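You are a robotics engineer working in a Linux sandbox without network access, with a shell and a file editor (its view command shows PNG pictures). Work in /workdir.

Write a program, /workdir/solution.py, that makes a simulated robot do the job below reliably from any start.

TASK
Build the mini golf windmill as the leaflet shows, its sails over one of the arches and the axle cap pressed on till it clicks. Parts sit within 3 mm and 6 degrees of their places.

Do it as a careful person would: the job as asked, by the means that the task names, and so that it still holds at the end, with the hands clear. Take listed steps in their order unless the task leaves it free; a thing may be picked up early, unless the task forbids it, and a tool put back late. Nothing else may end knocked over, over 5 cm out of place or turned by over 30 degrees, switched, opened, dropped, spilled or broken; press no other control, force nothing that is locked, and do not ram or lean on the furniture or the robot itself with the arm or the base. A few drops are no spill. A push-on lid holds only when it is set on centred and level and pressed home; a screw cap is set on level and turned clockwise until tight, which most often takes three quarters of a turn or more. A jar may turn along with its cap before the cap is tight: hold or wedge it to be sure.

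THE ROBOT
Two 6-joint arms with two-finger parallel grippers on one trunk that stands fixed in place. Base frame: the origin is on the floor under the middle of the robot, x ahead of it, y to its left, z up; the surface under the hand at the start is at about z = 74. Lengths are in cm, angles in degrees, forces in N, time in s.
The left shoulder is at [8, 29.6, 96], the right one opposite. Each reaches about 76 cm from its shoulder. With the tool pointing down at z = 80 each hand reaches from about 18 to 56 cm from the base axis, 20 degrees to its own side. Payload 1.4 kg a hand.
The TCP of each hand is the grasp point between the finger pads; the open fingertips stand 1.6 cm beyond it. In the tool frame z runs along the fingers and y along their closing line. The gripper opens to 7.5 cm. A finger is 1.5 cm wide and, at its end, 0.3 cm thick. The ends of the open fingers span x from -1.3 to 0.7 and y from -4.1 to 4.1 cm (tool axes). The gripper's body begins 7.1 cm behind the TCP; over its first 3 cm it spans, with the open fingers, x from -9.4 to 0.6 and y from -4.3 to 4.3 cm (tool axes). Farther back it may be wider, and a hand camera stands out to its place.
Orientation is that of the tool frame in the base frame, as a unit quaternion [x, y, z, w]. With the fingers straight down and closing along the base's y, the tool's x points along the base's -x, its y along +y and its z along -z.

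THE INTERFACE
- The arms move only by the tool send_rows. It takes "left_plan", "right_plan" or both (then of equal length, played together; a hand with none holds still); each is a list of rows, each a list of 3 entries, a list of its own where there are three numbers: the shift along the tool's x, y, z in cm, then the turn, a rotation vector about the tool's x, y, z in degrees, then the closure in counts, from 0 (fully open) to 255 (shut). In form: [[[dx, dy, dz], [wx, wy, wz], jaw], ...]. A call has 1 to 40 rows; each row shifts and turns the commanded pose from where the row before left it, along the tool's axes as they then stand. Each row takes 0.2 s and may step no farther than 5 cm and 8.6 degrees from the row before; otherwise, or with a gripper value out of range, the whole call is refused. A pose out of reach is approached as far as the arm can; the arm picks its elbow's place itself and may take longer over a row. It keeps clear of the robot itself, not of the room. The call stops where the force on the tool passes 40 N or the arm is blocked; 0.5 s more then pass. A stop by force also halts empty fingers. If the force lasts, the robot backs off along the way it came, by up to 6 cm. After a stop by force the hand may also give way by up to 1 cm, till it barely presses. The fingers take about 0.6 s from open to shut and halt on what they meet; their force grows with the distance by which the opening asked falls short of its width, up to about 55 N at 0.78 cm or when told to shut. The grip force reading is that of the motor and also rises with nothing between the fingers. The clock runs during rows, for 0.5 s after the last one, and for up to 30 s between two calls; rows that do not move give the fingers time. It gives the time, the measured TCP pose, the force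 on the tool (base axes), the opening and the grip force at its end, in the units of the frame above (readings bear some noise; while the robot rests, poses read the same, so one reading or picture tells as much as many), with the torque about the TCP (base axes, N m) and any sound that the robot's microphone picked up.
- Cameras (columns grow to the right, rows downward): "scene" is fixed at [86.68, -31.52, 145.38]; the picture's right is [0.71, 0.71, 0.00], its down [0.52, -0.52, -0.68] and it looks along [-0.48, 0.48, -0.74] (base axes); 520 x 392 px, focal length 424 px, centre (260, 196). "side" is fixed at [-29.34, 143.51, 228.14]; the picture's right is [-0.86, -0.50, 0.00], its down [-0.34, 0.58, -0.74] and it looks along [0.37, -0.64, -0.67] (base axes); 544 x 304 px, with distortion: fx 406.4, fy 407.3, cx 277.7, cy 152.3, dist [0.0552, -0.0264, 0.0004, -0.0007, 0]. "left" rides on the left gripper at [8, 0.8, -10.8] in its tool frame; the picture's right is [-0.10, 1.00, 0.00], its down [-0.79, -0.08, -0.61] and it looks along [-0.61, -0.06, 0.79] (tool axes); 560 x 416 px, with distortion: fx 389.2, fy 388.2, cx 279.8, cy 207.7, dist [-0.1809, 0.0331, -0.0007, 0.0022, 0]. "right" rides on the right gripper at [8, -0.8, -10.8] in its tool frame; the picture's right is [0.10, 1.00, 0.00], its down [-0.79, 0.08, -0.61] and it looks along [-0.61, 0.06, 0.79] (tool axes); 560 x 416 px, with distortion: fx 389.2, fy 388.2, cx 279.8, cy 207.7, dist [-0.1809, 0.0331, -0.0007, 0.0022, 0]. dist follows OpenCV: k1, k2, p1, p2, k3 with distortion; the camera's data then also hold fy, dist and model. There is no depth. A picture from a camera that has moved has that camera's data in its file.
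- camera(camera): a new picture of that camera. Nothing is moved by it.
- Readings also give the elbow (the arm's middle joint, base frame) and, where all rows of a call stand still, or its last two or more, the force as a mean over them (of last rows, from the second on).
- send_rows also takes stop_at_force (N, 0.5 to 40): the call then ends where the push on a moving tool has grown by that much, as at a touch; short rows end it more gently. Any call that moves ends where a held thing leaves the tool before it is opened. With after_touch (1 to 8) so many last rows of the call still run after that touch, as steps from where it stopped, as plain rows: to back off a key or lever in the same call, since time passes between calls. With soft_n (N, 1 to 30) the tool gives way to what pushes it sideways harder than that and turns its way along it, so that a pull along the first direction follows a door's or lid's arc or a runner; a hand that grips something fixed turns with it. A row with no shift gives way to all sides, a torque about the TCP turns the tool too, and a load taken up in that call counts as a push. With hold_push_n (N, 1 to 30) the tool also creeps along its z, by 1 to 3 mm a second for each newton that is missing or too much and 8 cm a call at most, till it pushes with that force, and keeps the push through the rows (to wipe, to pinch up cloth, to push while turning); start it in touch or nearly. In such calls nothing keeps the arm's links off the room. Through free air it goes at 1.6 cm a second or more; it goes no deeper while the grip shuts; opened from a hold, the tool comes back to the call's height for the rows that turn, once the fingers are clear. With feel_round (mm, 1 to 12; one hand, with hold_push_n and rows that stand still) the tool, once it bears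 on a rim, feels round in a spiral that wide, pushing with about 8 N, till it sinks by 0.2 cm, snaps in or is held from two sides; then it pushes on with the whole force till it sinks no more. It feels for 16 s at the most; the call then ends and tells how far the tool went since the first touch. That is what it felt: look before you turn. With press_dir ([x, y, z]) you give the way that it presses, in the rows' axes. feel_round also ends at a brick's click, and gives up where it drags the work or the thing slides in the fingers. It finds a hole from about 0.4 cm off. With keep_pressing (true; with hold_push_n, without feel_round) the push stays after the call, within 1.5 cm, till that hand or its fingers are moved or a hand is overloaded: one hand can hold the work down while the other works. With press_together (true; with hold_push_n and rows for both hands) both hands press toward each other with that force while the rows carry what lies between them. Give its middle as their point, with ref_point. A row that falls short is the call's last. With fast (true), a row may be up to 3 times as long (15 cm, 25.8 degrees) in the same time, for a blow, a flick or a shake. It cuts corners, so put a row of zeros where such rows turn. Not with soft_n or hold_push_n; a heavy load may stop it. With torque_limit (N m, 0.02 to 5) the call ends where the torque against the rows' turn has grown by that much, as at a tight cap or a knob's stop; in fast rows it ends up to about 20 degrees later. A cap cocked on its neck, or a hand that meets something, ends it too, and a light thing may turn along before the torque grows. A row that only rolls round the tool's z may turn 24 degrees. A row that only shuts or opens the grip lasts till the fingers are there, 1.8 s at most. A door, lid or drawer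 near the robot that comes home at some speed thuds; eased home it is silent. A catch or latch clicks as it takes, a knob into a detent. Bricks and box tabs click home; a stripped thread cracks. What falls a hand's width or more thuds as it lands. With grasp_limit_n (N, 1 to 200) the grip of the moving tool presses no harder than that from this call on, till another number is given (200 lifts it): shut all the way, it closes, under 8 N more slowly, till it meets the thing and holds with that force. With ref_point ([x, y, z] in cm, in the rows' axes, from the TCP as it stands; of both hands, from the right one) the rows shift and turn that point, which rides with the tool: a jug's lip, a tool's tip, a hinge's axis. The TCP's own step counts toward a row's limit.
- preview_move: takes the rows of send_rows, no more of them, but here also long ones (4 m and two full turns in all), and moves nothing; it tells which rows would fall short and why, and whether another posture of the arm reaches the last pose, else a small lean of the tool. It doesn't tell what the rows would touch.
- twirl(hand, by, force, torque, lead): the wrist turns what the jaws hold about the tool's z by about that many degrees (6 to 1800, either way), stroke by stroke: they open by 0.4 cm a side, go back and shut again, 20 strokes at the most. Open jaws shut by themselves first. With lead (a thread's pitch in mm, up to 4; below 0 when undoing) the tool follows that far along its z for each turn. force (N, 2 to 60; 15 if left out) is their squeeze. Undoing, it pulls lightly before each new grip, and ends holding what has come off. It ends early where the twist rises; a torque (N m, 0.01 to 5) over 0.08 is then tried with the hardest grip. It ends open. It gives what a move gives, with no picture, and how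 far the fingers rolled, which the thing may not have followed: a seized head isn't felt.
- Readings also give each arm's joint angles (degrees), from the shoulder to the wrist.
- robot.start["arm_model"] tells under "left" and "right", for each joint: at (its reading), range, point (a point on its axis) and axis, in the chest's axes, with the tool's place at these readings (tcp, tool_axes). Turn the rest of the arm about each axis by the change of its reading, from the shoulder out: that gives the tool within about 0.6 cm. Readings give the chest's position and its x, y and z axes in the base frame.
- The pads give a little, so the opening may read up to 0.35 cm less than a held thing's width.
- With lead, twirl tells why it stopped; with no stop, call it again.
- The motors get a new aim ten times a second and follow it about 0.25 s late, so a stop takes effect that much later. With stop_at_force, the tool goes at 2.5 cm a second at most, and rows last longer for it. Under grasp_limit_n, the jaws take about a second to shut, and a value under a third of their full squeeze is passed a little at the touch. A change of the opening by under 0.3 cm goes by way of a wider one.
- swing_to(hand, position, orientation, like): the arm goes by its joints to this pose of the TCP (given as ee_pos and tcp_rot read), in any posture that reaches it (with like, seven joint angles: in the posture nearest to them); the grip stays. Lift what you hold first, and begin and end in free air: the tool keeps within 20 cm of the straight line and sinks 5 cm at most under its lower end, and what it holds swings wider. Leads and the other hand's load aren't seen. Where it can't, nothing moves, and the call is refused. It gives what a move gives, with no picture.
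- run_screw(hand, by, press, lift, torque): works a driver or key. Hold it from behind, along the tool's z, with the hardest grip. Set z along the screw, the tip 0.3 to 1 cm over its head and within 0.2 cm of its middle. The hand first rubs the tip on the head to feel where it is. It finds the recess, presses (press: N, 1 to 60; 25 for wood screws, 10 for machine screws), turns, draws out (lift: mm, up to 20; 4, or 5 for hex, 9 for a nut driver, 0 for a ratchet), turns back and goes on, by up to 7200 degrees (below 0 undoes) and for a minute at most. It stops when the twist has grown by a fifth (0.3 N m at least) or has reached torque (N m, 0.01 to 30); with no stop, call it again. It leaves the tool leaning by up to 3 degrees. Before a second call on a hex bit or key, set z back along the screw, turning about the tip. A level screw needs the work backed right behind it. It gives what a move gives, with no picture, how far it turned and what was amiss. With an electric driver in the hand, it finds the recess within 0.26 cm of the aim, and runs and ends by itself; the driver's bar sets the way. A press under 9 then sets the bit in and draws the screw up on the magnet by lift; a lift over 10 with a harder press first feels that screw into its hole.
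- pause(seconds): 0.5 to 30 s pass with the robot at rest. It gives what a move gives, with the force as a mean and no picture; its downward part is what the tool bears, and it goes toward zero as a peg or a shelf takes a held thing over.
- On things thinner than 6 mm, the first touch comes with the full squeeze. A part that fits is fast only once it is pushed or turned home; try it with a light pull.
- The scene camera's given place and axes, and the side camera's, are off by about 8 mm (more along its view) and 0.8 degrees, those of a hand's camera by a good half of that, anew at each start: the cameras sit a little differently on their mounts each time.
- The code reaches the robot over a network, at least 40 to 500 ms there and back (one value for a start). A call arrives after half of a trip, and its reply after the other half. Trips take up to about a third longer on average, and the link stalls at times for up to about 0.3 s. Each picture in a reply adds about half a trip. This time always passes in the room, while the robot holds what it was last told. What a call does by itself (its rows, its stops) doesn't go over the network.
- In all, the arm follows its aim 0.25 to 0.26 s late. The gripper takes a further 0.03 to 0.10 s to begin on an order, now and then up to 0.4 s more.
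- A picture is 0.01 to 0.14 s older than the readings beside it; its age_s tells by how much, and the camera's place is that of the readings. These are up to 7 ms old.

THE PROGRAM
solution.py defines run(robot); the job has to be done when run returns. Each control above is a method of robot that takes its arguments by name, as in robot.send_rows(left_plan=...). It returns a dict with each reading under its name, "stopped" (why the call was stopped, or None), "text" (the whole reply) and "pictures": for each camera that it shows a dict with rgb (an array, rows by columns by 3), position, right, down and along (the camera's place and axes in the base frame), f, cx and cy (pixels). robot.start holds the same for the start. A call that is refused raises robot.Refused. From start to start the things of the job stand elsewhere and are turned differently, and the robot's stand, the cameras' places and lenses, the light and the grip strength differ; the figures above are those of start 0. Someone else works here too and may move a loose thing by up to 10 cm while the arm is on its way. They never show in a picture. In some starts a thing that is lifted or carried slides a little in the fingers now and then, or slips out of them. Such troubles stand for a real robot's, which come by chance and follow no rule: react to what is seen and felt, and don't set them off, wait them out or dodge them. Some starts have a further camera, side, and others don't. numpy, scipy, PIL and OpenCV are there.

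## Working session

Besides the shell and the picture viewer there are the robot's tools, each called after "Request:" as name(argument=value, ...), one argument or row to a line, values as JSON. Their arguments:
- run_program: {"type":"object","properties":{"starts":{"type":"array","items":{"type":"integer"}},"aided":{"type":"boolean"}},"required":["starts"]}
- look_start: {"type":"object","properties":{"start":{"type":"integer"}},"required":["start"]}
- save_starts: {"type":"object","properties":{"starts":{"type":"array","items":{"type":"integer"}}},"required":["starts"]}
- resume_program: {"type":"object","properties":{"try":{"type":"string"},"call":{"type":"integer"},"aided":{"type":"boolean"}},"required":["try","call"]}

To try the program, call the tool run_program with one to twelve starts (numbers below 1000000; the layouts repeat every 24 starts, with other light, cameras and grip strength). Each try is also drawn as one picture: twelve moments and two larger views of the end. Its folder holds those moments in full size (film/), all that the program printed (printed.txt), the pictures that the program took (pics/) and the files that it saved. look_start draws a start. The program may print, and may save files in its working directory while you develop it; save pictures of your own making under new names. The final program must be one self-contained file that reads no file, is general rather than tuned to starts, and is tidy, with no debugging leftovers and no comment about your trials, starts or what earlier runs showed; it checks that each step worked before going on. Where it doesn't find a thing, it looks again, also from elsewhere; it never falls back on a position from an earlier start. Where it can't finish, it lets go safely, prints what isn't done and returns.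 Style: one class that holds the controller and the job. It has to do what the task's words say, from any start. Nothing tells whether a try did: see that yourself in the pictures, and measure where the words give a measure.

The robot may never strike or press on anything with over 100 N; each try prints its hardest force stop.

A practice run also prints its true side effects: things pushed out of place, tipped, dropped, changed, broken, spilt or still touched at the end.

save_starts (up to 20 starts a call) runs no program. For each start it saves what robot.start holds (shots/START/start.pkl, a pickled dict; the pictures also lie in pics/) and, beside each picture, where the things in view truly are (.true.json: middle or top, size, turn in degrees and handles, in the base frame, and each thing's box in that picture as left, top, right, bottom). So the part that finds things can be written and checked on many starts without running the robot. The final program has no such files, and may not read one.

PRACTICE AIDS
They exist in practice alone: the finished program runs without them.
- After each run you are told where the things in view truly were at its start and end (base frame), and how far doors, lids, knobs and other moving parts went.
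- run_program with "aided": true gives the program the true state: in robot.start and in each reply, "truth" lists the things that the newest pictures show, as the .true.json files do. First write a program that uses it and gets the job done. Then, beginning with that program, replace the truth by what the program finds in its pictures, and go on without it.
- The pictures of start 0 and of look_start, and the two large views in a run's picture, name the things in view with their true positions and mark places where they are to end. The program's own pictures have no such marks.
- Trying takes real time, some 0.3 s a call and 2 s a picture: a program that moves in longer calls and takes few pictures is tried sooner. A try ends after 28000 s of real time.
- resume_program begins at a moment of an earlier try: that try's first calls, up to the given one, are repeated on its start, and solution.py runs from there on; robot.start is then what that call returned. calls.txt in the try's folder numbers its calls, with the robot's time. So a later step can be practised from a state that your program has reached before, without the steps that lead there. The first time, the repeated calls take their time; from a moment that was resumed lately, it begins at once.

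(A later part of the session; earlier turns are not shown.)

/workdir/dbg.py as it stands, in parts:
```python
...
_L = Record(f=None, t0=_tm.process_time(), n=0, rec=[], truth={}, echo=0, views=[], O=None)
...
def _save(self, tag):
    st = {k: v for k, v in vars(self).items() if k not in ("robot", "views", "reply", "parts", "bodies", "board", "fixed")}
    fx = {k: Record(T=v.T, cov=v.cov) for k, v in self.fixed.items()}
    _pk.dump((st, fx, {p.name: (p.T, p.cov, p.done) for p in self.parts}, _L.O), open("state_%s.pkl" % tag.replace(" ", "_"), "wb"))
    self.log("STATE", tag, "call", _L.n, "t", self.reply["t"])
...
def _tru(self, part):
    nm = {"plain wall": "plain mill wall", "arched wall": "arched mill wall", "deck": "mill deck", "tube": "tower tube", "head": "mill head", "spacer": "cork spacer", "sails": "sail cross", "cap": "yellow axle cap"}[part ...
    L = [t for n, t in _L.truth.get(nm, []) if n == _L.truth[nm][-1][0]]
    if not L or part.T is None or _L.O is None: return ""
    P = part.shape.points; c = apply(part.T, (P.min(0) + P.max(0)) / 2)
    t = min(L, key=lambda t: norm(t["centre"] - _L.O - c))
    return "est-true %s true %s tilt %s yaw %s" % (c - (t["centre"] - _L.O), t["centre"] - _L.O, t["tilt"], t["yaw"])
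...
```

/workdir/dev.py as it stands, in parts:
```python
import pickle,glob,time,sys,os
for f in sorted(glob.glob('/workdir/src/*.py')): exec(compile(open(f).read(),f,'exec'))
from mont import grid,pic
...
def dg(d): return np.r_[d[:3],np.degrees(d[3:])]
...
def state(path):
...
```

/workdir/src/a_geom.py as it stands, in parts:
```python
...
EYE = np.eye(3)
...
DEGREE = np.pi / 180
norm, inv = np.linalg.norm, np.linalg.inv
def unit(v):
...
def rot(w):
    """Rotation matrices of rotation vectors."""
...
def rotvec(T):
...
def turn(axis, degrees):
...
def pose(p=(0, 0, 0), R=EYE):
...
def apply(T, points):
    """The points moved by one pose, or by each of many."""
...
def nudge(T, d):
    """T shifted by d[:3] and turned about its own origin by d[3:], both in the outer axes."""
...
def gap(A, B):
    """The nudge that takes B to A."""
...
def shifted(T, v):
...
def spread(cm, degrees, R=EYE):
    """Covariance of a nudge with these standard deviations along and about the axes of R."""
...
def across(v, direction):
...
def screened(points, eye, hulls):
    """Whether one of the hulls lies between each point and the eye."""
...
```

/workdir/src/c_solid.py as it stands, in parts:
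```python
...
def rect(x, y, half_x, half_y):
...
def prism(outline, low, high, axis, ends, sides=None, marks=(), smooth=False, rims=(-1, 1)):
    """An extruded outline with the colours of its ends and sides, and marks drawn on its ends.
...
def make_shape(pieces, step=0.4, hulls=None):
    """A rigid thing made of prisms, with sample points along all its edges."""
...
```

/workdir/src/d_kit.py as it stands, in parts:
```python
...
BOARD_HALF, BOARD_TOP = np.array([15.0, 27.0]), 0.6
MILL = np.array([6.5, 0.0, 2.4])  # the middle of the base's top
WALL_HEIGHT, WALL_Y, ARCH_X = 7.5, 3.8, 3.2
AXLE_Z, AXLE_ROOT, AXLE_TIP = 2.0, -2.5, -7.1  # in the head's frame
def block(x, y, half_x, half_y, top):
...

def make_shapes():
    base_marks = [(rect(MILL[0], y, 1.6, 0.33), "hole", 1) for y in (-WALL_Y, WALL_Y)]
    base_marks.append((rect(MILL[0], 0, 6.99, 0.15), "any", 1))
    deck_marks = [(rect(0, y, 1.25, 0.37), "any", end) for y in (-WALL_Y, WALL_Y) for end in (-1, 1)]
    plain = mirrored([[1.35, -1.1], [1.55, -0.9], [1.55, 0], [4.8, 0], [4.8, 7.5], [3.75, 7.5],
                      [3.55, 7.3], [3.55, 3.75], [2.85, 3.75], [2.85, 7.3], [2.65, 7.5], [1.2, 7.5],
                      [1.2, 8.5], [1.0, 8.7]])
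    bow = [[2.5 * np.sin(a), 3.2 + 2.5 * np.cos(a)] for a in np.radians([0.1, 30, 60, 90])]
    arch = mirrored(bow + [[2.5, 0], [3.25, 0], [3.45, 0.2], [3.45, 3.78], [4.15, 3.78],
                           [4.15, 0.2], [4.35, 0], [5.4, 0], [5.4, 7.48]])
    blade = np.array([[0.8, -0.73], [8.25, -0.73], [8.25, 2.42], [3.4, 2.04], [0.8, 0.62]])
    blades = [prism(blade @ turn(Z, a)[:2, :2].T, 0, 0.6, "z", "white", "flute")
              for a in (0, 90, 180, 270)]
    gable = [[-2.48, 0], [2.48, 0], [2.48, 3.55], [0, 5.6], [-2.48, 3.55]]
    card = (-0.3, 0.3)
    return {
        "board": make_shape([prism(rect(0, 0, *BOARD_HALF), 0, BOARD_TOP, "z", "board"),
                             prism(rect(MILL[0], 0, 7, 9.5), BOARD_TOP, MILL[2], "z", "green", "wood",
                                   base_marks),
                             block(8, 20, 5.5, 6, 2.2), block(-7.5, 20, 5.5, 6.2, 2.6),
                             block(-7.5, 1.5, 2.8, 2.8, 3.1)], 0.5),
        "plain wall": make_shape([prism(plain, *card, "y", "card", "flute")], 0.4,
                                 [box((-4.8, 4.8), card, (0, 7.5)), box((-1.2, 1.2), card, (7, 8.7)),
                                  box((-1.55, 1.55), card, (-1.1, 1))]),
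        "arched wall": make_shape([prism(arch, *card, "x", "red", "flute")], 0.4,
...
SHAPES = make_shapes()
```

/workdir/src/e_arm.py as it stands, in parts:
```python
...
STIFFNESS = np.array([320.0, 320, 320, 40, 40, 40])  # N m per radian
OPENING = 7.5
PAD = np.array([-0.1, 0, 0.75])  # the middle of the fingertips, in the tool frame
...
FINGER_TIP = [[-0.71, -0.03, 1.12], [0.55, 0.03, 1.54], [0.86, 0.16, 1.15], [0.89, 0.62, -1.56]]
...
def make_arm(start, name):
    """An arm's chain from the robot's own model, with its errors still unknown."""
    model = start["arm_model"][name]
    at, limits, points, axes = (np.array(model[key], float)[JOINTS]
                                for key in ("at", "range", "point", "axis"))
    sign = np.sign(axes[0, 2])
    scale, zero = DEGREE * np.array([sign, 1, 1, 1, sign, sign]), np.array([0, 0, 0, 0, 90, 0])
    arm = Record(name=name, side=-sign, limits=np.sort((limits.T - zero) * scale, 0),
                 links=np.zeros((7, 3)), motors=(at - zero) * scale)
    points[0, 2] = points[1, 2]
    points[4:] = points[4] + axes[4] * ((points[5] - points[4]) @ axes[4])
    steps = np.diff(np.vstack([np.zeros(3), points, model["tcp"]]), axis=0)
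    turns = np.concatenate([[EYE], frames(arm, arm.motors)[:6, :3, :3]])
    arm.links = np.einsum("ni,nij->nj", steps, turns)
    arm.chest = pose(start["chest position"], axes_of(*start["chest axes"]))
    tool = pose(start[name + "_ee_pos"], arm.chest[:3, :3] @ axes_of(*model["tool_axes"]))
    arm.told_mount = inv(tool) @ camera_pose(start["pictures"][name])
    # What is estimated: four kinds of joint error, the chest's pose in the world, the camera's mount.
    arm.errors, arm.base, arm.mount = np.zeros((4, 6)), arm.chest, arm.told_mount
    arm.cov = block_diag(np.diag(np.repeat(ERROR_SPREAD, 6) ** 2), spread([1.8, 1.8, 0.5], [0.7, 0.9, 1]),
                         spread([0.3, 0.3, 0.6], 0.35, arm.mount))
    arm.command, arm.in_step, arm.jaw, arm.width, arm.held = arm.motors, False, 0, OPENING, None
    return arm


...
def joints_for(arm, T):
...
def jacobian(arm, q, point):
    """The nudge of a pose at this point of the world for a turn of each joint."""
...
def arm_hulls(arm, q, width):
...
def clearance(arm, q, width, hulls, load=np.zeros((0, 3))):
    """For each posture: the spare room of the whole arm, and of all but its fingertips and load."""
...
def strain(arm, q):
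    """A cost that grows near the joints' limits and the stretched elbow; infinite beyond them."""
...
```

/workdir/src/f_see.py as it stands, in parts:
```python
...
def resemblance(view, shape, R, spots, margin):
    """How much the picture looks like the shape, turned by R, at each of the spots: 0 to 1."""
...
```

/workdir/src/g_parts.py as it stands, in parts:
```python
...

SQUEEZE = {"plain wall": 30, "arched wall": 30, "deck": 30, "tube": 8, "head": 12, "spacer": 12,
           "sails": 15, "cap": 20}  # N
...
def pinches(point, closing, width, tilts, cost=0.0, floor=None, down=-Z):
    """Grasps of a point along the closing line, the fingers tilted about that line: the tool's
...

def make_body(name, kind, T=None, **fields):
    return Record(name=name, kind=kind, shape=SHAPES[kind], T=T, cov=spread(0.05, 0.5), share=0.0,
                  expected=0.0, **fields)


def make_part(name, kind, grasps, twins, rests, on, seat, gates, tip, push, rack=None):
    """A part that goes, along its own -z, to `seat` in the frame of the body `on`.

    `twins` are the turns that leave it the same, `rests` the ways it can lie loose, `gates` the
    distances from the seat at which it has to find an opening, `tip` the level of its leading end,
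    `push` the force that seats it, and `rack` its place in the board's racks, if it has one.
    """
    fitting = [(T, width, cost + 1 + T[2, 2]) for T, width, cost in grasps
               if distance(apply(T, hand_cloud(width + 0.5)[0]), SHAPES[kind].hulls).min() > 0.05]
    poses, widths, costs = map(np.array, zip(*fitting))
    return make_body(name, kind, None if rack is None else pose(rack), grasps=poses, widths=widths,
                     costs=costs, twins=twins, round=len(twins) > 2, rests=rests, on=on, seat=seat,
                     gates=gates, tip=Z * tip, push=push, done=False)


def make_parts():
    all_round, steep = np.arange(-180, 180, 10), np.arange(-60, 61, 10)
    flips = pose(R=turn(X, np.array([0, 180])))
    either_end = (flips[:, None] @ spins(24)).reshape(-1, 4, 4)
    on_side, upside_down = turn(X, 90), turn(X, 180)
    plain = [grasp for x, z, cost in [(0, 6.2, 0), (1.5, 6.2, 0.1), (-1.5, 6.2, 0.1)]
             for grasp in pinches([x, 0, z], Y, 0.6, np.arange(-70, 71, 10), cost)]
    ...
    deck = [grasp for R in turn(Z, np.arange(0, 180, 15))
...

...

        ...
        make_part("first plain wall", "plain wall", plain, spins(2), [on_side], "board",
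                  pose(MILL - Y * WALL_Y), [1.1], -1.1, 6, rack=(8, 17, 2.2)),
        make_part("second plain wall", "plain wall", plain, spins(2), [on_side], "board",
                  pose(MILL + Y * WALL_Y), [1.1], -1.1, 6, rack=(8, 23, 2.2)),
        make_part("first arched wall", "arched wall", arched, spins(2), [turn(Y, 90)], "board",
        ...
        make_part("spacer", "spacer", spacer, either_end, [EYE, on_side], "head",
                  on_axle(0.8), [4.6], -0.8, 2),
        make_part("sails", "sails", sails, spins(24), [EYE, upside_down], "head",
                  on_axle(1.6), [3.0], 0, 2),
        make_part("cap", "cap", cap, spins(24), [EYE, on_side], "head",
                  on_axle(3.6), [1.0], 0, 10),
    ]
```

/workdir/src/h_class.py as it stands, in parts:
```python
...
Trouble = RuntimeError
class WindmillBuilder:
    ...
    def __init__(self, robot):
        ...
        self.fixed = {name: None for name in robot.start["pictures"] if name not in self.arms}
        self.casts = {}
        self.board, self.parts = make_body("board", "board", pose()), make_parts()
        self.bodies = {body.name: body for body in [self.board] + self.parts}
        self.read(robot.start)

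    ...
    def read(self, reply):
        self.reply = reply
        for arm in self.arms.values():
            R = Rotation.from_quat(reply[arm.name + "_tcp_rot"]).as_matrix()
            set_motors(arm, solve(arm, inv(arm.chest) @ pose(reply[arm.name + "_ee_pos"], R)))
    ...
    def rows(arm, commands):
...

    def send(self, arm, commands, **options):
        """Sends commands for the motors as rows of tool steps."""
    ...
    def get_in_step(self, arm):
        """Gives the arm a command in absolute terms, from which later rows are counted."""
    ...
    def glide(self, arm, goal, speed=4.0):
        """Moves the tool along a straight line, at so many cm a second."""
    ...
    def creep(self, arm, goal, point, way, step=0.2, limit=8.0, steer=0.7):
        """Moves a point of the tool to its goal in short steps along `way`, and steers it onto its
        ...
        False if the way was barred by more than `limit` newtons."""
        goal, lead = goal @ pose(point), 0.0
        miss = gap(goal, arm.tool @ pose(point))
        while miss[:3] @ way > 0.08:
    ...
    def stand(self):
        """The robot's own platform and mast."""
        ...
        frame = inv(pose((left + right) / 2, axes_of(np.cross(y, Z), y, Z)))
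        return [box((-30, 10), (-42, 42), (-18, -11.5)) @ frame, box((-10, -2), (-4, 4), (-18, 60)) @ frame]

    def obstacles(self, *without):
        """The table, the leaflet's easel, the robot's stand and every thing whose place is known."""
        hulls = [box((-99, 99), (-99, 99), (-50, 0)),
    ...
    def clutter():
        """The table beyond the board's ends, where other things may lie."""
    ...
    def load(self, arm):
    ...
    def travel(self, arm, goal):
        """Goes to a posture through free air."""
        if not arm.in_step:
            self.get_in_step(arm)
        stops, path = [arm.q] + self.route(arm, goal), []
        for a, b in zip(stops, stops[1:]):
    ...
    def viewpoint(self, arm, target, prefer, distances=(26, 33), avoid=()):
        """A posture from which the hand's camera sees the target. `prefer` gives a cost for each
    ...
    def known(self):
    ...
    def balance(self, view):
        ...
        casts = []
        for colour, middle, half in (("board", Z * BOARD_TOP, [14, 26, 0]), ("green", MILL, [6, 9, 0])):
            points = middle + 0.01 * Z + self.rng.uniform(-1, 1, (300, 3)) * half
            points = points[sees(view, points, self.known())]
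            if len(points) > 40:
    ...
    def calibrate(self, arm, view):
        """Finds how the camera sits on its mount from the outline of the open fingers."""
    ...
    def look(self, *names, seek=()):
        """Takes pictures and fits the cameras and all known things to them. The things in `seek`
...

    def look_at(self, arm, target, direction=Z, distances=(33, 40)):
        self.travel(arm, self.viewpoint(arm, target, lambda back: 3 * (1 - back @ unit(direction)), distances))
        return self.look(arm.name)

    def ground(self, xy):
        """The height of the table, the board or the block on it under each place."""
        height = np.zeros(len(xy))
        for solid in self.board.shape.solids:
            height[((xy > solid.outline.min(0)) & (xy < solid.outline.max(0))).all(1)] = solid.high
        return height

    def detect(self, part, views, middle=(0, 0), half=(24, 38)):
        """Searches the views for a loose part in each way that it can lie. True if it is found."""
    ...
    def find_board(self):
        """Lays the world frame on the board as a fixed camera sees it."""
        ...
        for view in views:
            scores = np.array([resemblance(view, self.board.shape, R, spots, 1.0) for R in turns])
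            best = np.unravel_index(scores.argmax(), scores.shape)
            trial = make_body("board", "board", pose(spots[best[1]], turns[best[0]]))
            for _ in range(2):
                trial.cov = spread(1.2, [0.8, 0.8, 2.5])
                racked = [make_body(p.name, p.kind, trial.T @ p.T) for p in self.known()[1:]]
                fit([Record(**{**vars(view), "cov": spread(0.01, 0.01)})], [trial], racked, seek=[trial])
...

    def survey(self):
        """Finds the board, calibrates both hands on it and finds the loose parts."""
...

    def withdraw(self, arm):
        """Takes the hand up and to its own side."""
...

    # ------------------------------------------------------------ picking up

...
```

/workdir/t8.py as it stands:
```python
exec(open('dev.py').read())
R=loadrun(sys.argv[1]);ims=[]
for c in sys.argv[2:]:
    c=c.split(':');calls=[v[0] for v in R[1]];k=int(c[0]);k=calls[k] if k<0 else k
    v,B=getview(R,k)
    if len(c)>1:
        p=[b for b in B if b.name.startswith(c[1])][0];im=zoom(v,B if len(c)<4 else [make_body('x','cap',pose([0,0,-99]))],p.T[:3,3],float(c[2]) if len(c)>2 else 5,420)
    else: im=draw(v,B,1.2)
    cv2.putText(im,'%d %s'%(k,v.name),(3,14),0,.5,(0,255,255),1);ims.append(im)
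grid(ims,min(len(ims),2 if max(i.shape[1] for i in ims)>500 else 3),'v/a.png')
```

```bash
cd /workdir
python3 - <<'E'
s=open('src/d_kit.py').read()
a=s.index("    base_marks = ");b=s.index("    deck_marks")
s=s[:a]+'''    board = [prism(rect(0, 0, *BOARD_HALF), 0, BOARD_TOP, "z", "board"), block(8, 20, 5.5, 6, 2.2),
             block(-7.5, 20, 5.5, 6.2, 2.6), block(-7.5, 1.5, 2.8, 2.8, 3.1)]
'''+s[b:]
a=s.index('        "board": make_shape');b=s.index('        "plain wall"')
s=s[:a]+'''        "board": make_shape(board, 0.5),
        "board with base": make_shape(board + [base_plate(*BASE_ON_BOARD)], 0.5),
        "base": make_shape([base_plate(0, 0, 0)], 0.5),
'''+s[b:]
s=s.replace("MILL = np.array([6.5, 0.0, 2.4])  # the middle of the base's top","BASE_ON_BOARD = np.array([6.5, 0.0, 2.4])  # the middle of the base's top")
s=s.replace("def make_shapes():",'''def base_plate(x, y, top):
    marks = [(rect(x, y + side * WALL_Y, 1.6, 0.33), "hole", 1) for side in (-1, 1)]
    marks.append((rect(x, y, 6.99, 0.15), "any", 1))
    return prism(rect(x, y, 7, 9.5), top - 1.8, top, "z", "green", "wood", marks)


def make_shapes():''')
open('src/d_kit.py','w').write(s)

s=open('src/g_parts.py').read()
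s=s.replace('"board",\n','"base",\n').replace("pose(MILL - ","pose(-").replace("pose(MILL + ","pose(")
open('src/g_parts.py','w').write(s)

s=open('src/e_arm.py').read()
s=s.replace("    arm.command, arm.in_step, arm.jaw, arm.width, arm.held = arm.motors, False, 0, OPENING, None\n","    arm.command, arm.in_step, arm.jaw, arm.width = arm.motors, False, 0, OPENING\n    arm.held = arm.grip = arm.way_out = None\n")
open('src/e_arm.py','w').write(s)

s=open('src/h_class.py').read()
s=s.replace('''        self.casts = {}
        self.board, self.parts = make_body("board", "board", pose()), make_parts()
        self.bodies = {body.name: body for body in [self.board] + self.parts}
''','''        self.casts, self.sounds = {}, ""
        self.bodies = {body.name: body for body in make_kit()}
        self.board, self.base, *self.parts = self.bodies.values()
''')
s=s.replace("        self.reply = reply\n","        self.reply = reply\n        self.sounds += reply.get(\"heard\") or \"\"\n")
s=s.replace('''(("board", Z * BOARD_TOP, [14, 26, 0]), ("green", MILL, [6, 9, 0])):
            points = middle + 0.01 * Z + self.rng.uniform(-1, 1, (300, 3)) * half
''','''(("board", pose(Z * BOARD_TOP), [14, 26, 0]),
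                                  ("green", self.base.T, [6, 9, 0])):
            points = apply(top, 0.01 * Z + self.rng.uniform(-1, 1, (300, 3)) * half)
''').replace("for colour, middle, half in","for colour, top, half in")
s=s.replace('''        for solid in self.board.shape.solids:
            height[((xy > solid.outline.min(0)) & (xy < solid.outline.max(0))).all(1)] = solid.high
''','''        for body in (self.board, self.base):
            local = apply(inv(body.T), np.c_[xy, height])[:, :2]
            for solid in body.shape.solids:
                inside = ((local > solid.outline.min(0)) & (local < solid.outline.max(0))).all(1)
                height[inside] = body.T[2, 3] + solid.high
''')
s=s.replace('resemblance(view, self.board.shape, R','resemblance(view, SHAPES["board with base"], R').replace('make_body("board", "board", pose(spots','make_body("board", "board with base", pose(spots').replace("for p in self.known()[1:]]","for p in self.known()[2:]]")
s=s.replace('''        if not arm.in_step:
            self.get_in_step(arm)
        stops''','''        self.back_off(arm)
        stops''')
s=s.replace('''    def send(self, arm, commands, **options):''','''    def send(self, arm, commands, **options):''')
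s=s[:s.index("    # ------------------------------------------------------------ picking up")]
open('src/h_class.py','w').write(s)

s=open('src/g_parts.py').read()
s=s.replace("def make_parts():\n",'def make_kit():\n    """The board, the base, and the parts in the leaflet\'s order."""\n').replace('''    return [
        make_part("first plain''','''    return [
        make_body("board", "board", pose()),
        make_body("base", "base", pose(BASE_ON_BOARD), rests=[EYE], round=False),
        make_part("first plain''')
open('src/g_parts.py','w').write(s)
s=open('dbg.py').read()
s=s.replace('"bodies", "board", "fixed")','"bodies", "board", "base", "fixed")').replace("(p.T, p.cov, p.done) for p in self.parts}","(p.T, p.cov, getattr(p, 'done', 0)) for p in self.bodies.values()}")
s=s.replace('''    self.board, self.parts = make_body("board", "board", pose()), make_parts()
    self.bodies = {body.name: body for body in [self.board] + self.parts}
    for p in self.parts: p.T''','''    self.bodies = {body.name: body for body in make_kit()}
    self.board, self.base, *self.parts = self.bodies.values()
    for p in self.bodies.values(): p.T''').replace('nm = {"plain wall"','nm = {"base": "windmill base", "plain wall"')
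open('dbg.py','w').write(s)
s=open('dev.py').read()
s=s.replace("make_parts()","make_kit()")
open('dev.py','w').write(s)
E
cat > src/i_job.py <<'E'
    def search(self, part):
        """Looks for a part that is not where it was: near that place first, then everywhere."""
        last, part.T = part.T, None
        if last is not None:
            spot = last[:3, 3] * [1, 1, 0]
            arm = min(self.arms.values(), key=lambda arm: norm(apply(arm.base, arm.links[0]) - spot))
            self.withdraw(self.other(arm))
            views = []
            for direction in ([-0.2, 0.4, 1], [-0.2, -0.4, 1]):
                views += self.look_at(arm, spot, np.array(direction))
            if self.detect(part, views, spot[:2], (16, 16)):
                return
        for lean in (0, 0.5):
            if self.detect(part, self.scan(lean)):
                return
        raise Trouble(f"the {part.name} is nowhere to be seen")

    # ------------------------------------------------------------ picking up

    def reach_costs(self, arm, tools, width, hulls, back):
        """The cost of standing at each of the tool poses, and of coming there from `back`."""
        flat = tools.reshape(-1, 4, 4)
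        q = joints_for(arm, flat)
        cost = strain(arm, q) + 0.5 * strain(arm, joints_for(arm, shifted(flat, back)))
        some = np.isfinite(cost)
        if some.any():
            room, bulk = clearance(arm, q[some], width, hulls)
            heap = clearance(arm, q[some], width, self.clutter())[1]
            cost[some] += np.where(room < 0, np.inf, np.exp(-bulk.clip(0) / 0.6)) + 0.3 * (1 - heap).clip(0)
        return cost.reshape(tools.shape[:-2])

    def seats(self, part):
        """The equal poses in which the part may end, and the way in which it goes there."""
        seat = self.bodies[part.on].T @ part.seat
        return seat @ part.twins, -seat[:3, 2]

    def seat_costs(self, arm, part, grasps, width):
        """The cost of fitting the part: by how early it is let go, by seat and by grasp."""
        seats, way = self.seats(part)
        return np.array([short + self.reach_costs(arm, shifted(seats, -way * short)[:, None] @ grasps,
                                                  width + 1.2, self.obstacles(part),
                                                  -way * (part.gates[0] + 1.5 - short))
                         for short in part.shortfalls])

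    def plan_grasp(self, part):
        """The arm and the grasp that suit both the part's place and its seat best."""
        options = []
        for arm, width in itertools.product(self.arms.values(), np.unique(part.widths)):
            some = part.widths == width
            grasps = part.twins[:, None] @ part.grasps[some]
            pick = self.reach_costs(arm, part.T @ grasps, width + 2, self.obstacles(part), 5 * Z)
            eyes = apply(part.T @ grasps, [arm.mount[:3, 3]]).reshape(-1, 3)
            pick += 0.4 * screened(eyes, part.T[:3, 3], self.stand()).reshape(pick.shape)
            place = self.seat_costs(arm, part, part.grasps[some], width).min((0, 1))
            cost = pick + place + part.costs[some]
            twin, i = np.unravel_index(cost.argmin(), cost.shape)
            options.append((cost.min(), arm, grasps[twin, i], width))
            self.log("plan", part.name, arm.name, "%.2f = %.2f + %.2f" % (cost.min(), pick[twin, i], place[i]), "best %.2f %.2f" % (pick.min(), place.min()), apply(part.grasps[some][i], PAD), part.grasps[some][i][:3, 2])  #dbg
        cost, *choice = min(options, key=lambda option: option[0])
        if not np.isfinite(cost):
            raise Trouble(f"no hand can take the {part.name} to its place")
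        return choice

    def confirm(self, part, *cameras):
        """Measures a part anew, and looks for it if it is no longer where it was."""
        self.look(*cameras)
        self.log("confirm", part.name, "%.2f/%d" % (part.share, part.expected), part.T[:3, 3], self.tru(part))  #dbg
        if part.share < 0.65 and part.expected > 12:
            self.search(part)
            raise Trouble(f"the {part.name} had been moved")

    def make_room(self, arm, tools):
        """Takes the other arm away if it stands near these poses of the tool."""
        other = self.other(arm)
        hulls = arm_hulls(other, other.q, other.width)
        if clearance(arm, joints_for(arm, np.array(tools)), OPENING, hulls)[0].min() < 5:
            self.withdraw(other)

    def pick_up(self, part):
        arm, grasp, width = self.plan_grasp(part)
        tool = part.T @ grasp
        up = unit(across(Z, tool[:3, 1]))
        above = 1.5 + (apply(part.T, part.shape.points) @ up).max() - (apply(tool, FINGER_TIP) @ up).min()
        self.make_room(arm, [tool, shifted(tool, 5 * up)])
        self.back_off(arm)
        self.grip(arm, width + 2)
        self.travel(arm, joints_for(arm, shifted(tool, above * up)))
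        for height, step in ((0.7, 0.5), (0, 0.25)):
            self.confirm(part, arm.name)
            if not self.creep(arm, shifted(part.T @ grasp, height * up), PAD, -up, step):
                self.search(part)
                raise Trouble(f"the fingers met something on their way to the {part.name}")
        grip = inv(arm.tool) @ part.T
        self.grip(arm, 0, grasp_limit_n=SQUEEZE[part.kind])
        self.log("gripped", arm.width, self.reply[arm.name + "_finger_force"], dg(gap(grip, inv(grasp))))  #dbg
        if not max(0.3, width - 0.45) < arm.width < width + 0.3:
            self.grip(arm, width + 2)
            self.search(part)
            raise Trouble(f"the fingers missed the {part.name}")
        arm.held, arm.grip = part, nudge(inv(grasp), gap(grip, inv(grasp)) * [1, 0, 1, 0, 1, 0])
        self.glide(arm, shifted(arm.tool, 4.5 * Z), speed=2.5)
        arm.way_out = None
        return arm

    # ------------------------------------------------------------ fitting

    def goal_of(self, part):
        """Of the equal poses in which the part may end, the nearest to its present one."""
        seats, way = self.seats(part)
        goal = seats[norm(gap(seats, part.T)[:, 3:], axis=1).argmin()]
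        return goal @ pose(R=rot(Z * part.round * rotvec(inv(goal) @ part.T))), way

    def misfit(self, part):
        """How far the part's leading end is before its seat and beside its way, and its tilt."""
        goal, way = self.goal_of(part)
        d = gap(part.T @ pose(part.tip), goal @ pose(part.tip))
        return np.array([-d[:3] @ way, norm(across(d[:3], way)), norm(d[3:]) / DEGREE])

    def carry(self, arm, part):
        """Brings the part before its seat, with the other hand's camera watching from the side.
        Gives the distance from the seat at which the fingers will have to let go."""
        seats, way = self.seats(part)
        cost = self.seat_costs(arm, part, inv(arm.grip)[None], arm.width)
        if not np.isfinite(cost.min()):
            raise Trouble(f"the {part.name} lies badly in the fingers")
        early, i, _ = np.unravel_index(cost.argmin(), cost.shape)
        tools = shifted(seats[i] @ inv(arm.grip), np.outer([part.shortfalls[early], part.gates[0] + 2], -way))
        postures = joints_for(arm, tools)
        target = apply(seats[i], part.tip) - way * min(part.gates[0] + 1, 6)
        side = unit(np.cross(way, apply(tools[0], arm.mount[:3, 3]) - target))
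        avoid = [h for q in postures for h in arm_hulls(arm, q, arm.width)]
        other = self.other(arm)
        self.back_off(other)
        if other.jaw:
            self.grip(other, OPENING)
        self.travel(other, self.viewpoint(other, target, lambda back: 2 * (1 - abs(back @ side)), avoid=avoid))
        self.travel(arm, postures[1])
        return part.shortfalls[early]

    def measure(self, arm, part):
        """Measures the held part and its seat with both hands' cameras."""
        grip, support = arm.grip, self.bodies[part.on]
        for doubt in (1, 4):
            part.cov = doubt ** 2 * spread([0.35, 0.15 / doubt, 0.35], [1.5, 4, 1.5], arm.tool)
            support.cov = support.cov + spread(0.06, 0.2)
            self.look(*self.arms, seek=[part])
            self.log("measure", part.name, "%.2f/%d" % (part.share, part.expected), dg(gap(part.T @ pose(part.tip), self.goal_of(part)[0] @ pose(part.tip))), "slid", dg(gap(arm.grip, grip)), self.tru(part))  #dbg
            if part.share > 0.6:
                return self.misfit(part)
            arm.grip = grip
        raise Trouble(f"the {part.name} is not seen in the fingers")

    def advance(self, arm, part, depth, aside=0.0, **pace):
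        """Brings the held part to this distance from its seat, and measures it there."""
        goal, way = self.goal_of(part)
        tool = shifted(goal, aside - way * depth) @ inv(arm.grip)
        if self.misfit(part)[0] < depth - 0.3:
            self.glide(arm, tool, speed=2)
        elif not self.creep(arm, tool, apply(arm.grip, part.tip), way, **pace):
            self.relax(arm)
        return self.measure(arm, part)

    def thread(self, arm, part, gate):
        """Leads the held part into the opening that lies this far from its seat."""
        way = self.seats(part)[1]
        for attempt in range(5):
            aside = min(0.07 * attempt, 0.15) * unit(across(self.rng.normal(size=3), way))
            self.advance(arm, part, gate + 0.7, aside, step=0.3)
            if self.advance(arm, part, gate + 0.2, aside, step=0.15)[1] < 0.22 + norm(aside):
                if self.advance(arm, part, gate - 0.6, aside, step=0.15, steer=0.4)[0] < gate - 0.3:
                    return
            self.log("RETRY", part.name, gate, self.misfit(part), lvl=0)  #dbg
            self.advance(arm, part, gate + 1.5)
        raise Trouble(f"the {part.name} doesn't find its way in")

    def relax(self, arm):
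        """Lets the command fall back to where the arm is, so that it no longer presses."""
        self.send(arm, np.linspace(arm.command, arm.motors, 3)[1:])

    @staticmethod
    def push(arm, force):
        """By how much each command has to lead so that the fingertips press with this force."""
        return jacobian(arm, arm.q, apply(arm.tool, PAD))[:3].T @ force / 100 / STIFFNESS

    def press(self, arm, way, force):
        """Presses for a moment."""
        self.send(arm, arm.command + np.outer([0.5, 1, 1, 1, 0.5, 0], self.push(arm, way * force)))

    def touch(self, arms, tools, width, way, body):
        """Brings one of the hands, along the way, to the best of these tool poses on the body."""
        options = []
        for arm in arms:
            other = self.other(arm)
            hulls = self.obstacles(body) + (arm_hulls(other, other.q, other.width) if other.held else [])
            cost = self.reach_costs(arm, body.T @ np.array([t[0] for t in tools]), width, hulls, -2 * way)
            cost += [t[2] for t in tools]
            options.append((cost.min(), arm, tools[cost.argmin()][0]))
        cost, arm, tool = min(options, key=lambda option: option[0])
        self.log("touch", body.name, arm.name, cost, tool[:3, 2])  #dbg
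        if not np.isfinite(cost):
            raise Trouble(f"no hand can bear on the {body.name}")
        if not self.other(arm).held:
            self.make_room(arm, [body.T @ tool])
        self.back_off(arm)
        self.grip(arm, width)
        self.travel(arm, joints_for(arm, shifted(body.T @ tool, -2 * way)))
        self.look(*self.arms)
        self.creep(arm, body.T @ tool, PAD, way, step=0.25)
        return arm

    def click_on(self, arm, cap):
        """Presses the cap home while the other hand's shut fingers back the head."""
        head, way, helper = self.bodies[cap.on], self.seats(cap)[1], self.other(arm)
        self.touch([helper], backstops(helper.side), 0, -way, head)
        self.sounds = ""
        self.creep(arm, shifted(self.goal_of(cap)[0], -0.15 * way) @ inv(arm.grip), PAD, way, steer=0.3)
        line = unit(apply(helper.tool, PAD) - apply(arm.tool, PAD))
        rests = arm.command, helper.command

        def squeeze(force):
            command = rests[1] + self.push(helper, -line * force)
            rows, helper.command = self.rows(helper, np.linspace(helper.command, command, 3)[1:]), command
            self.send(arm, np.linspace(arm.command, rests[0] + self.push(arm, line * force), 3)[1:], **rows)
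            self.log("squeeze", force, arm.force, helper.force, arm.tool[:3, 3], helper.tool[:3, 3])  #dbg

        start = arm.tool[:3, 3]
        for force in range(4, 61, 3):
            squeeze(force)
            if self.sounds or -arm.force @ way > 28 or norm(arm.tool[:3, 3] - start) > 0.6 + 0.02 * force:
                break
        squeeze(force / 2)
        squeeze(0)
        cap.done = "snap" in self.sounds or "click" in self.sounds
        self.relax(arm)
        self.back_off(helper)
        if not cap.done:
            raise Trouble("the cap didn't click")

    def let_go(self, arm):
        arm.held = None
        self.grip(arm, arm.width + 1.2)
        self.back_off(arm)

    def back_off(self, arm):
        """Draws the hand back the way it came, until it has room."""
        if not arm.in_step:
            self.get_in_step(arm)
        way, arm.way_out = arm.way_out, None
        if way is not None:
            tools = shifted(arm.tool, np.outer(np.arange(1, 12.0), way))
            q = joints_for(arm, tools)
            count = np.isfinite(strain(arm, q)).cumprod().sum()
            if count:
                room = clearance(arm, q[:count], arm.width, self.obstacles(), self.load(arm))[0]
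                self.glide(arm, tools[room.clip(None, 1.5).argmax()])

    def sits_well(self, part, doubt=0.2):
        """Measures a part that was let go. True if it is in its place."""
        part.cov = spread([0.2, 0.2, doubt], 3, part.T)
        self.look(*self.arms, seek=[part])
        self.log("sits", part.name, "%.2f/%d" % (part.share, part.expected), self.misfit(part), self.tru(part))  #dbg
        return part.share > 0.6 and (self.misfit(part) < [0.22, 0.25, 3]).all()

    def install(self, part):
        """One step of the leaflet."""
        arm = next((arm for arm in self.arms.values() if arm.held is part), None)
        if not arm:
            if part.T is None:
                self.search(part)
            arm = self.pick_up(part)
        short, way = self.carry(arm, part), self.seats(part)[1]
        self.save(part.name)  #dbg
        self.measure(arm, part)
        for gate in part.gates:
            self.thread(arm, part, gate)
        if part.kind == "cap":
            self.click_on(arm, part)
        else:
            self.advance(arm, part, short, step=0.3, steer=0.3)
            if part.push and not short:
                self.press(arm, way, part.push)
        self.let_go(arm)
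        part.T = shifted(part.T, way * short / 2)
        if not self.sits_well(part, 0.2 + short / 2):
            if part.kind == "arched wall" and part.share > 0.6 and self.misfit(part)[0] < part.gates[-1]:
                self.tamp(part)
            if not self.sits_well(part, 0.5):
                raise Trouble(f"the {part.name} doesn't sit in its place")
        part.T = part.T @ inv(self.goal_of(part)[0]) @ self.seats(part)[0][0]
        part.done = True
        self.log("RESULT", part.name, arm.name, self.misfit(part), self.tru(part))  #dbg
        self.save(part.name + " done")  #dbg

    def tamp(self, part):
        """Pushes an arched wall home with the fingertips."""
        goal, way = self.goal_of(part)
        tools = pinches(WALL_HEIGHT * Z, Y, 4, np.arange(0, 41, 10), floor=WALL_HEIGHT)
        arm = self.touch(self.arms.values(), tools, 4, way, part)
        self.log("TAMP", self.misfit(part), lvl=0)  #dbg
        self.creep(arm, goal @ inv(part.T) @ arm.tool, PAD, way, step=0.3, steer=0.3)
        self.press(arm, way, part.push)
        part.T = goal
        self.back_off(arm)

    def recover(self):
        """Finds out what has become of a held part after a move went wrong."""
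        for arm in self.arms.values():
            if arm.held:
                self.read(self.robot.pause(seconds=1))
                if arm.width < 0.25:
                    part, arm.held = arm.held, None
                    self.search(part)

    def build(self):
        self.survey()
        self.save("survey")  #dbg
        for part in self.parts:
            for attempt in range(5):
                try:
                    self.recover()
                    self.install(part)
                    break
                except (Trouble, self.robot.Refused) as trouble:
                    print(f"{part.name}: {trouble}")
                    self.log("TROUBLE", trouble)  #dbg
                    self.save("trouble %d" % _L.n)  #dbg
            else:
                break
        for arm in self.arms.values():
            self.withdraw(arm)
E
python3 - <<'E'
s=open('/workdir/src/h_class.py').read()
a=s.index("    def survey(");b=s.index("    def withdraw(")
s=s[:a]+'''    def scan(self, lean=0.0):
        """Views of the whole work place from all cameras, the hands leaning by chance so much."""
        for arm in self.arms.values():
            self.withdraw(arm)
        views = self.look(*self.fixed)
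        for arm in self.arms.values():
            for target, direction in (([2, 10, 0], [-0.3, 0.1, 1]), ([-11, 4, 0], [0.1, 0.3, 1]),
                                      ([-8, 25, 0], [0, -0.1, 1]), ([9, 24, 0], [-0.6, 0.2, 1])):
                mirror = np.array([1, arm.side, 1])
                seen = self.look_at(arm, target * mirror, direction * mirror + self.rng.normal(0, [lean, lean, 0]))
                if seen and arm.calibrations < 3:
                    arm.calibrations += self.calibrate(arm, seen[0])
                views += seen
            self.withdraw(arm)
        return views

    def survey(self):
        """Finds the board, calibrates both hands on it and finds the loose parts."""
        if not self.find_board():
            raise Trouble("the work board was not found")
        views = self.scan()
        for name in ("sails", "deck", "tube", "cap", "spacer"):
            self.detect(self.bodies[name], views)

'''+s[b:]
s=s.replace('''    def look_at(self, arm, target, direction=Z, distances=(33, 40)):
''','''    def look_at(self, arm, target, direction=Z, distances=(33, 40)):
        self.back_off(arm)
        if arm.jaw:
            self.grip(arm, OPENING)
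''')
s=s.replace("        goal, lead = goal @ pose(point), 0.0\n","        goal, lead, arm.way_out = goal @ pose(point), 0.0, -way\n")
open('/workdir/src/h_class.py','w').write(s)
s=open('/workdir/src/e_arm.py').read()
s=s.replace("    arm.held = arm.grip = arm.way_out = None\n","    arm.held, arm.grip, arm.way_out, arm.calibrations = None, None, None, 0\n")
open('/workdir/src/e_arm.py','w').write(s)
s=open('/workdir/src/g_parts.py').read()
s=s.replace("gates=gates, tip=Z * tip, push=push, done=False)","gates=gates, tip=Z * tip, push=push, done=False,\n                     shortfalls=[0, 1.2, 2.3] if kind == \"arched wall\" else [0])")
s=s.replace("[4.6], -0.8, 2)","[4.6], -0.8, 0)").replace("[3.0], 0, 2)","[3.0], 0, 0)").replace("[1.0], 0, 10)","[1.0], 0, 0)")
s=s.replace("def make_body(",'''def backstops(side):
    """Poses of the shut fingers behind the head's back edge on this side, level with the axle."""
    tools = []
    for angle in (0, 10, 20):
        normal = turn(Z, side * angle) @ X
        point = np.array([2.5, side * 2.48, AXLE_Z]) + 0.45 * normal
        tools += pinches(point, normal, 0, np.arange(-100, 101, 10), 0.01 * abs(angle - 5))
    return [(T @ pose(0.8 * Z), width, cost) for T, width, cost in tools if T[1, 2] * side < -0.75]


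def make_body(''',1)
open('/workdir/src/g_parts.py','w').write(s)
E
cd /workdir; cat > m5.py <<'E'
def main(b):
    b.build()
    print("DONE", sum(p.done for p in b.parts), "t", b.reply["t"], "cpu %.0f" % (_tm.process_time() - _L.t0))
E
sed -i 's/        self.survey()$/        self.survey()/' src/i_job.py
python3 - <<'E'
s=open('/workdir/src/i_job.py').read()
s=s.replace('''        self.survey()
        self.save("survey")  #dbg
        for part in self.parts:
''','''        if not any(self.fixed.values()):
            self.survey()
        self.save("survey")  #dbg
        for part in [part for part in self.parts if not part.done]:
''')
open('/workdir/src/i_job.py','w').write(s)
E
python3 build.py m5.py && python3 t3.py
```

```text
Traceback (most recent call last):
  File "/workdir/t3.py", line 1, in <module>
    exec(open('dev.py').read())
    ~~~~^^^^^^^^^^^^^^^^^^^^^^^
  File "<string>", line 2, in <module>
  File "/workdir/src/i_job.py", line 1
    def search(self, part):
IndentationError: unexpected indent
```

```bash
cd /workdir && python3 - <<'E'
s=open('dev.py').read()
s=s.replace("for f in sorted(glob.glob('/workdir/src/*.py')): exec(compile(open(f).read(),f,'exec'))","_s=''.join(open(f).read() for f in sorted(glob.glob('/workdir/src/*.py')));open('/workdir/_all.py','w').write(_s);exec(compile(_s,'/workdir/_all.py','exec'))")
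open('dev.py','w').write(s)
E
python3 t3.py
```

```text
 0 [49.  9.] 0s l 30  0.3  l 30  0.2  l 50  5.5  l 30  0.9  r 40  0.8  l 30  0.4  l 40  0.4  l 10  0.3  r 10  0.1  r 10  0.1 
 1 [ 39. -11.] 1s r 30  0.3  l 30  0.3  r 30  0.4  r 20  0.3  r 20  0.1  r 20  0.1  r 20  0.3  r 20  0.5  r 20  0.4  l 20  0.3 
 2 [ 39. -11.] 1s r 30  0.3  l 30  0.3  r 30  0.4  r 20  0.3  r 20  0.1  r 30  0.3  r 20  0.3  l 10  0.4  r 20  0.4  l 10  0.3 
 3 [44.  4.] 0s l 30  0.2  l 20  0.2  l 40  1.2  l 30  0.5  r 30  0.3  l 30  0.3  l 40  0.3  r 10  0.3  r 10  0.2  l 10  0.4 
 4 [49.  4.] 0s l 40  0.4  l 30  0.2  l 50  5.1  l 40  0.9  r 40  0.4  l 40  0.3  l 50  0.5  r 10  0.2  r 10  0.1  l  0  0.3 
 5 [39.  4.] 1s l 20  0.2  l 20  0.1  l 30  0.5  l 20  0.4  r 30  0.2  r 40  0.3  l 20  0.7  l 10  0.6  r 20  0.2  r 10  0.3 
 6 [39.  4.] 1s l 20  0.2  l 20  0.1  l 30  0.5  l 20  0.4  r 30  0.2  l 30  0.2  l 20  0.7  r 10  0.4  r 20  0.2  r 10  0.3 
 7 [49. -6.] 0s  FAIL      l 40  0.5  r 70  5.0  r 40  0.8  r 30  0.3  r 40  0.3  r 40  0.4  r  0  0.4  r 10  0.1  r 10  0.1 
 8 [44. -6.] 1s l 40  0.9  l 30  0.3  r 40  1.1  r 30  0.4  r 30  0.2  r 30  0.2  r 40  0.3  l 10  0.3  r 20  0.2  l 10  0.2 
 9 [44. -1.] 1s l 40  0.4  l 30  0.2  r 50  1.6  l 30  0.5  r 30  0.2  r 30  0.3  r 40  0.4  r 10  0.4  r 10  0.2  l 20  0.4 
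10 [44. -1.] 1s l 40  0.4  l 30  0.2  r 50  1.5  l 30  0.5  r 30  0.2  r 30  0.3  r 40  0.4  r 20  0.3  r 10  0.2  l 10  0.2 
11 [ 39. -11.] 1s r 30  0.3  l 30  0.3  r 30  0.4  r 20  0.3  r 20  0.1  l 50  2.9  r 20  0.3  l 10  1.3  r 20  0.4  l 20  0.3 
12 [34.  9.] 1s l 10  0.1  l 10  0.1  l 20  0.4  l 20  0.8  r 30  0.2  l 20  0.3  l 20  0.4  l 20  1.5  r 20  0.2  r 20  0.4 
13 [49. -6.] 0s l 50  2.2  l 40  0.5  r 70  4.9  r 40  0.8  r 30  0.3  r 40  0.3  r 40  0.4  l 10  0.3  r 10  0.1  l 10  0.5 
14 [39. -6.] 1s l 40  0.4  l 30  0.2  r 30  0.5  r 20  0.3  r 20  0.1  r 20  0.1  r 20  0.5  l 10  0.4  r 20  0.3  l 10  0.3 
15 [ 44. -11.] 1s r 40  0.4  l 40  0.5  r 40  0.9  r 20  0.4  r 20  0.2  r 30  0.2  r 30  0.2  r 20  0.4  r 20  0.2  l 30  0.4 
16 [49.  9.] 0s l 30  0.3  l 30  0.2  l 50  5.4  l 30  0.8  r 40  0.8  l 30  0.3  l 40  0.4  l 10  0.3  r 10  0.1  r 10  0.1 
17 [39.  4.] 1s l 20  0.2  l 20  0.1  l 30  0.5  l 20  0.4  r 30  0.2  l 20  0.2  l 20  0.7  l 10  0.7  r 20  0.2  l 10  0.5 
18 [39.  9.] 1s l 20  0.1  l 20  0.1  l 20  0.5  l 20  0.4  r 30  0.3  l 20  0.1  l 20  0.3  r 10  0.4  r 20  0.2  r 10  0.3 
19 [44. -6.] 0s l 40  0.6  l 30  0.3  r 40  1.1  r 30  0.4  r 30  0.2  r 30  0.2  r 40  0.3  l 10  0.9  r 20  0.2  r 10  0.2 
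20 [49.  9.] 0s l 30  0.3  l 30  0.2  l 50  5.5  l 30  0.8  r 50  0.8  l 30  0.3  l 40  0.4  l 10  0.3  r 10  0.1  r 10  0.1 
21 [39. -6.] 0s l 40  0.4  l 30  0.2  r 30  0.5  r 20  0.3  r 20  0.1  l 40  0.3  r 20  0.5  l 10  0.4  r 20  0.3  r 20  0.3 
22 [44. -6.] 0s l 40  0.6  l 30  0.3  r 40  1.1  r 30  0.5  r 30  0.2  r 30  0.2  r 40  0.3  l  0  0.6  r 20  0.2  r 20  0.2 
23 [44.  9.] 0s l 30  0.2  l 20  0.1  l 40  1.1  l 20  0.4  r 40  0.4  l 30  0.4  l 30  0.3  r 10  0.3  r 10  0.2  r 40  0.6 
[90, 90, 238, 238, 284, 44, 72, 14, 10, 10]
```

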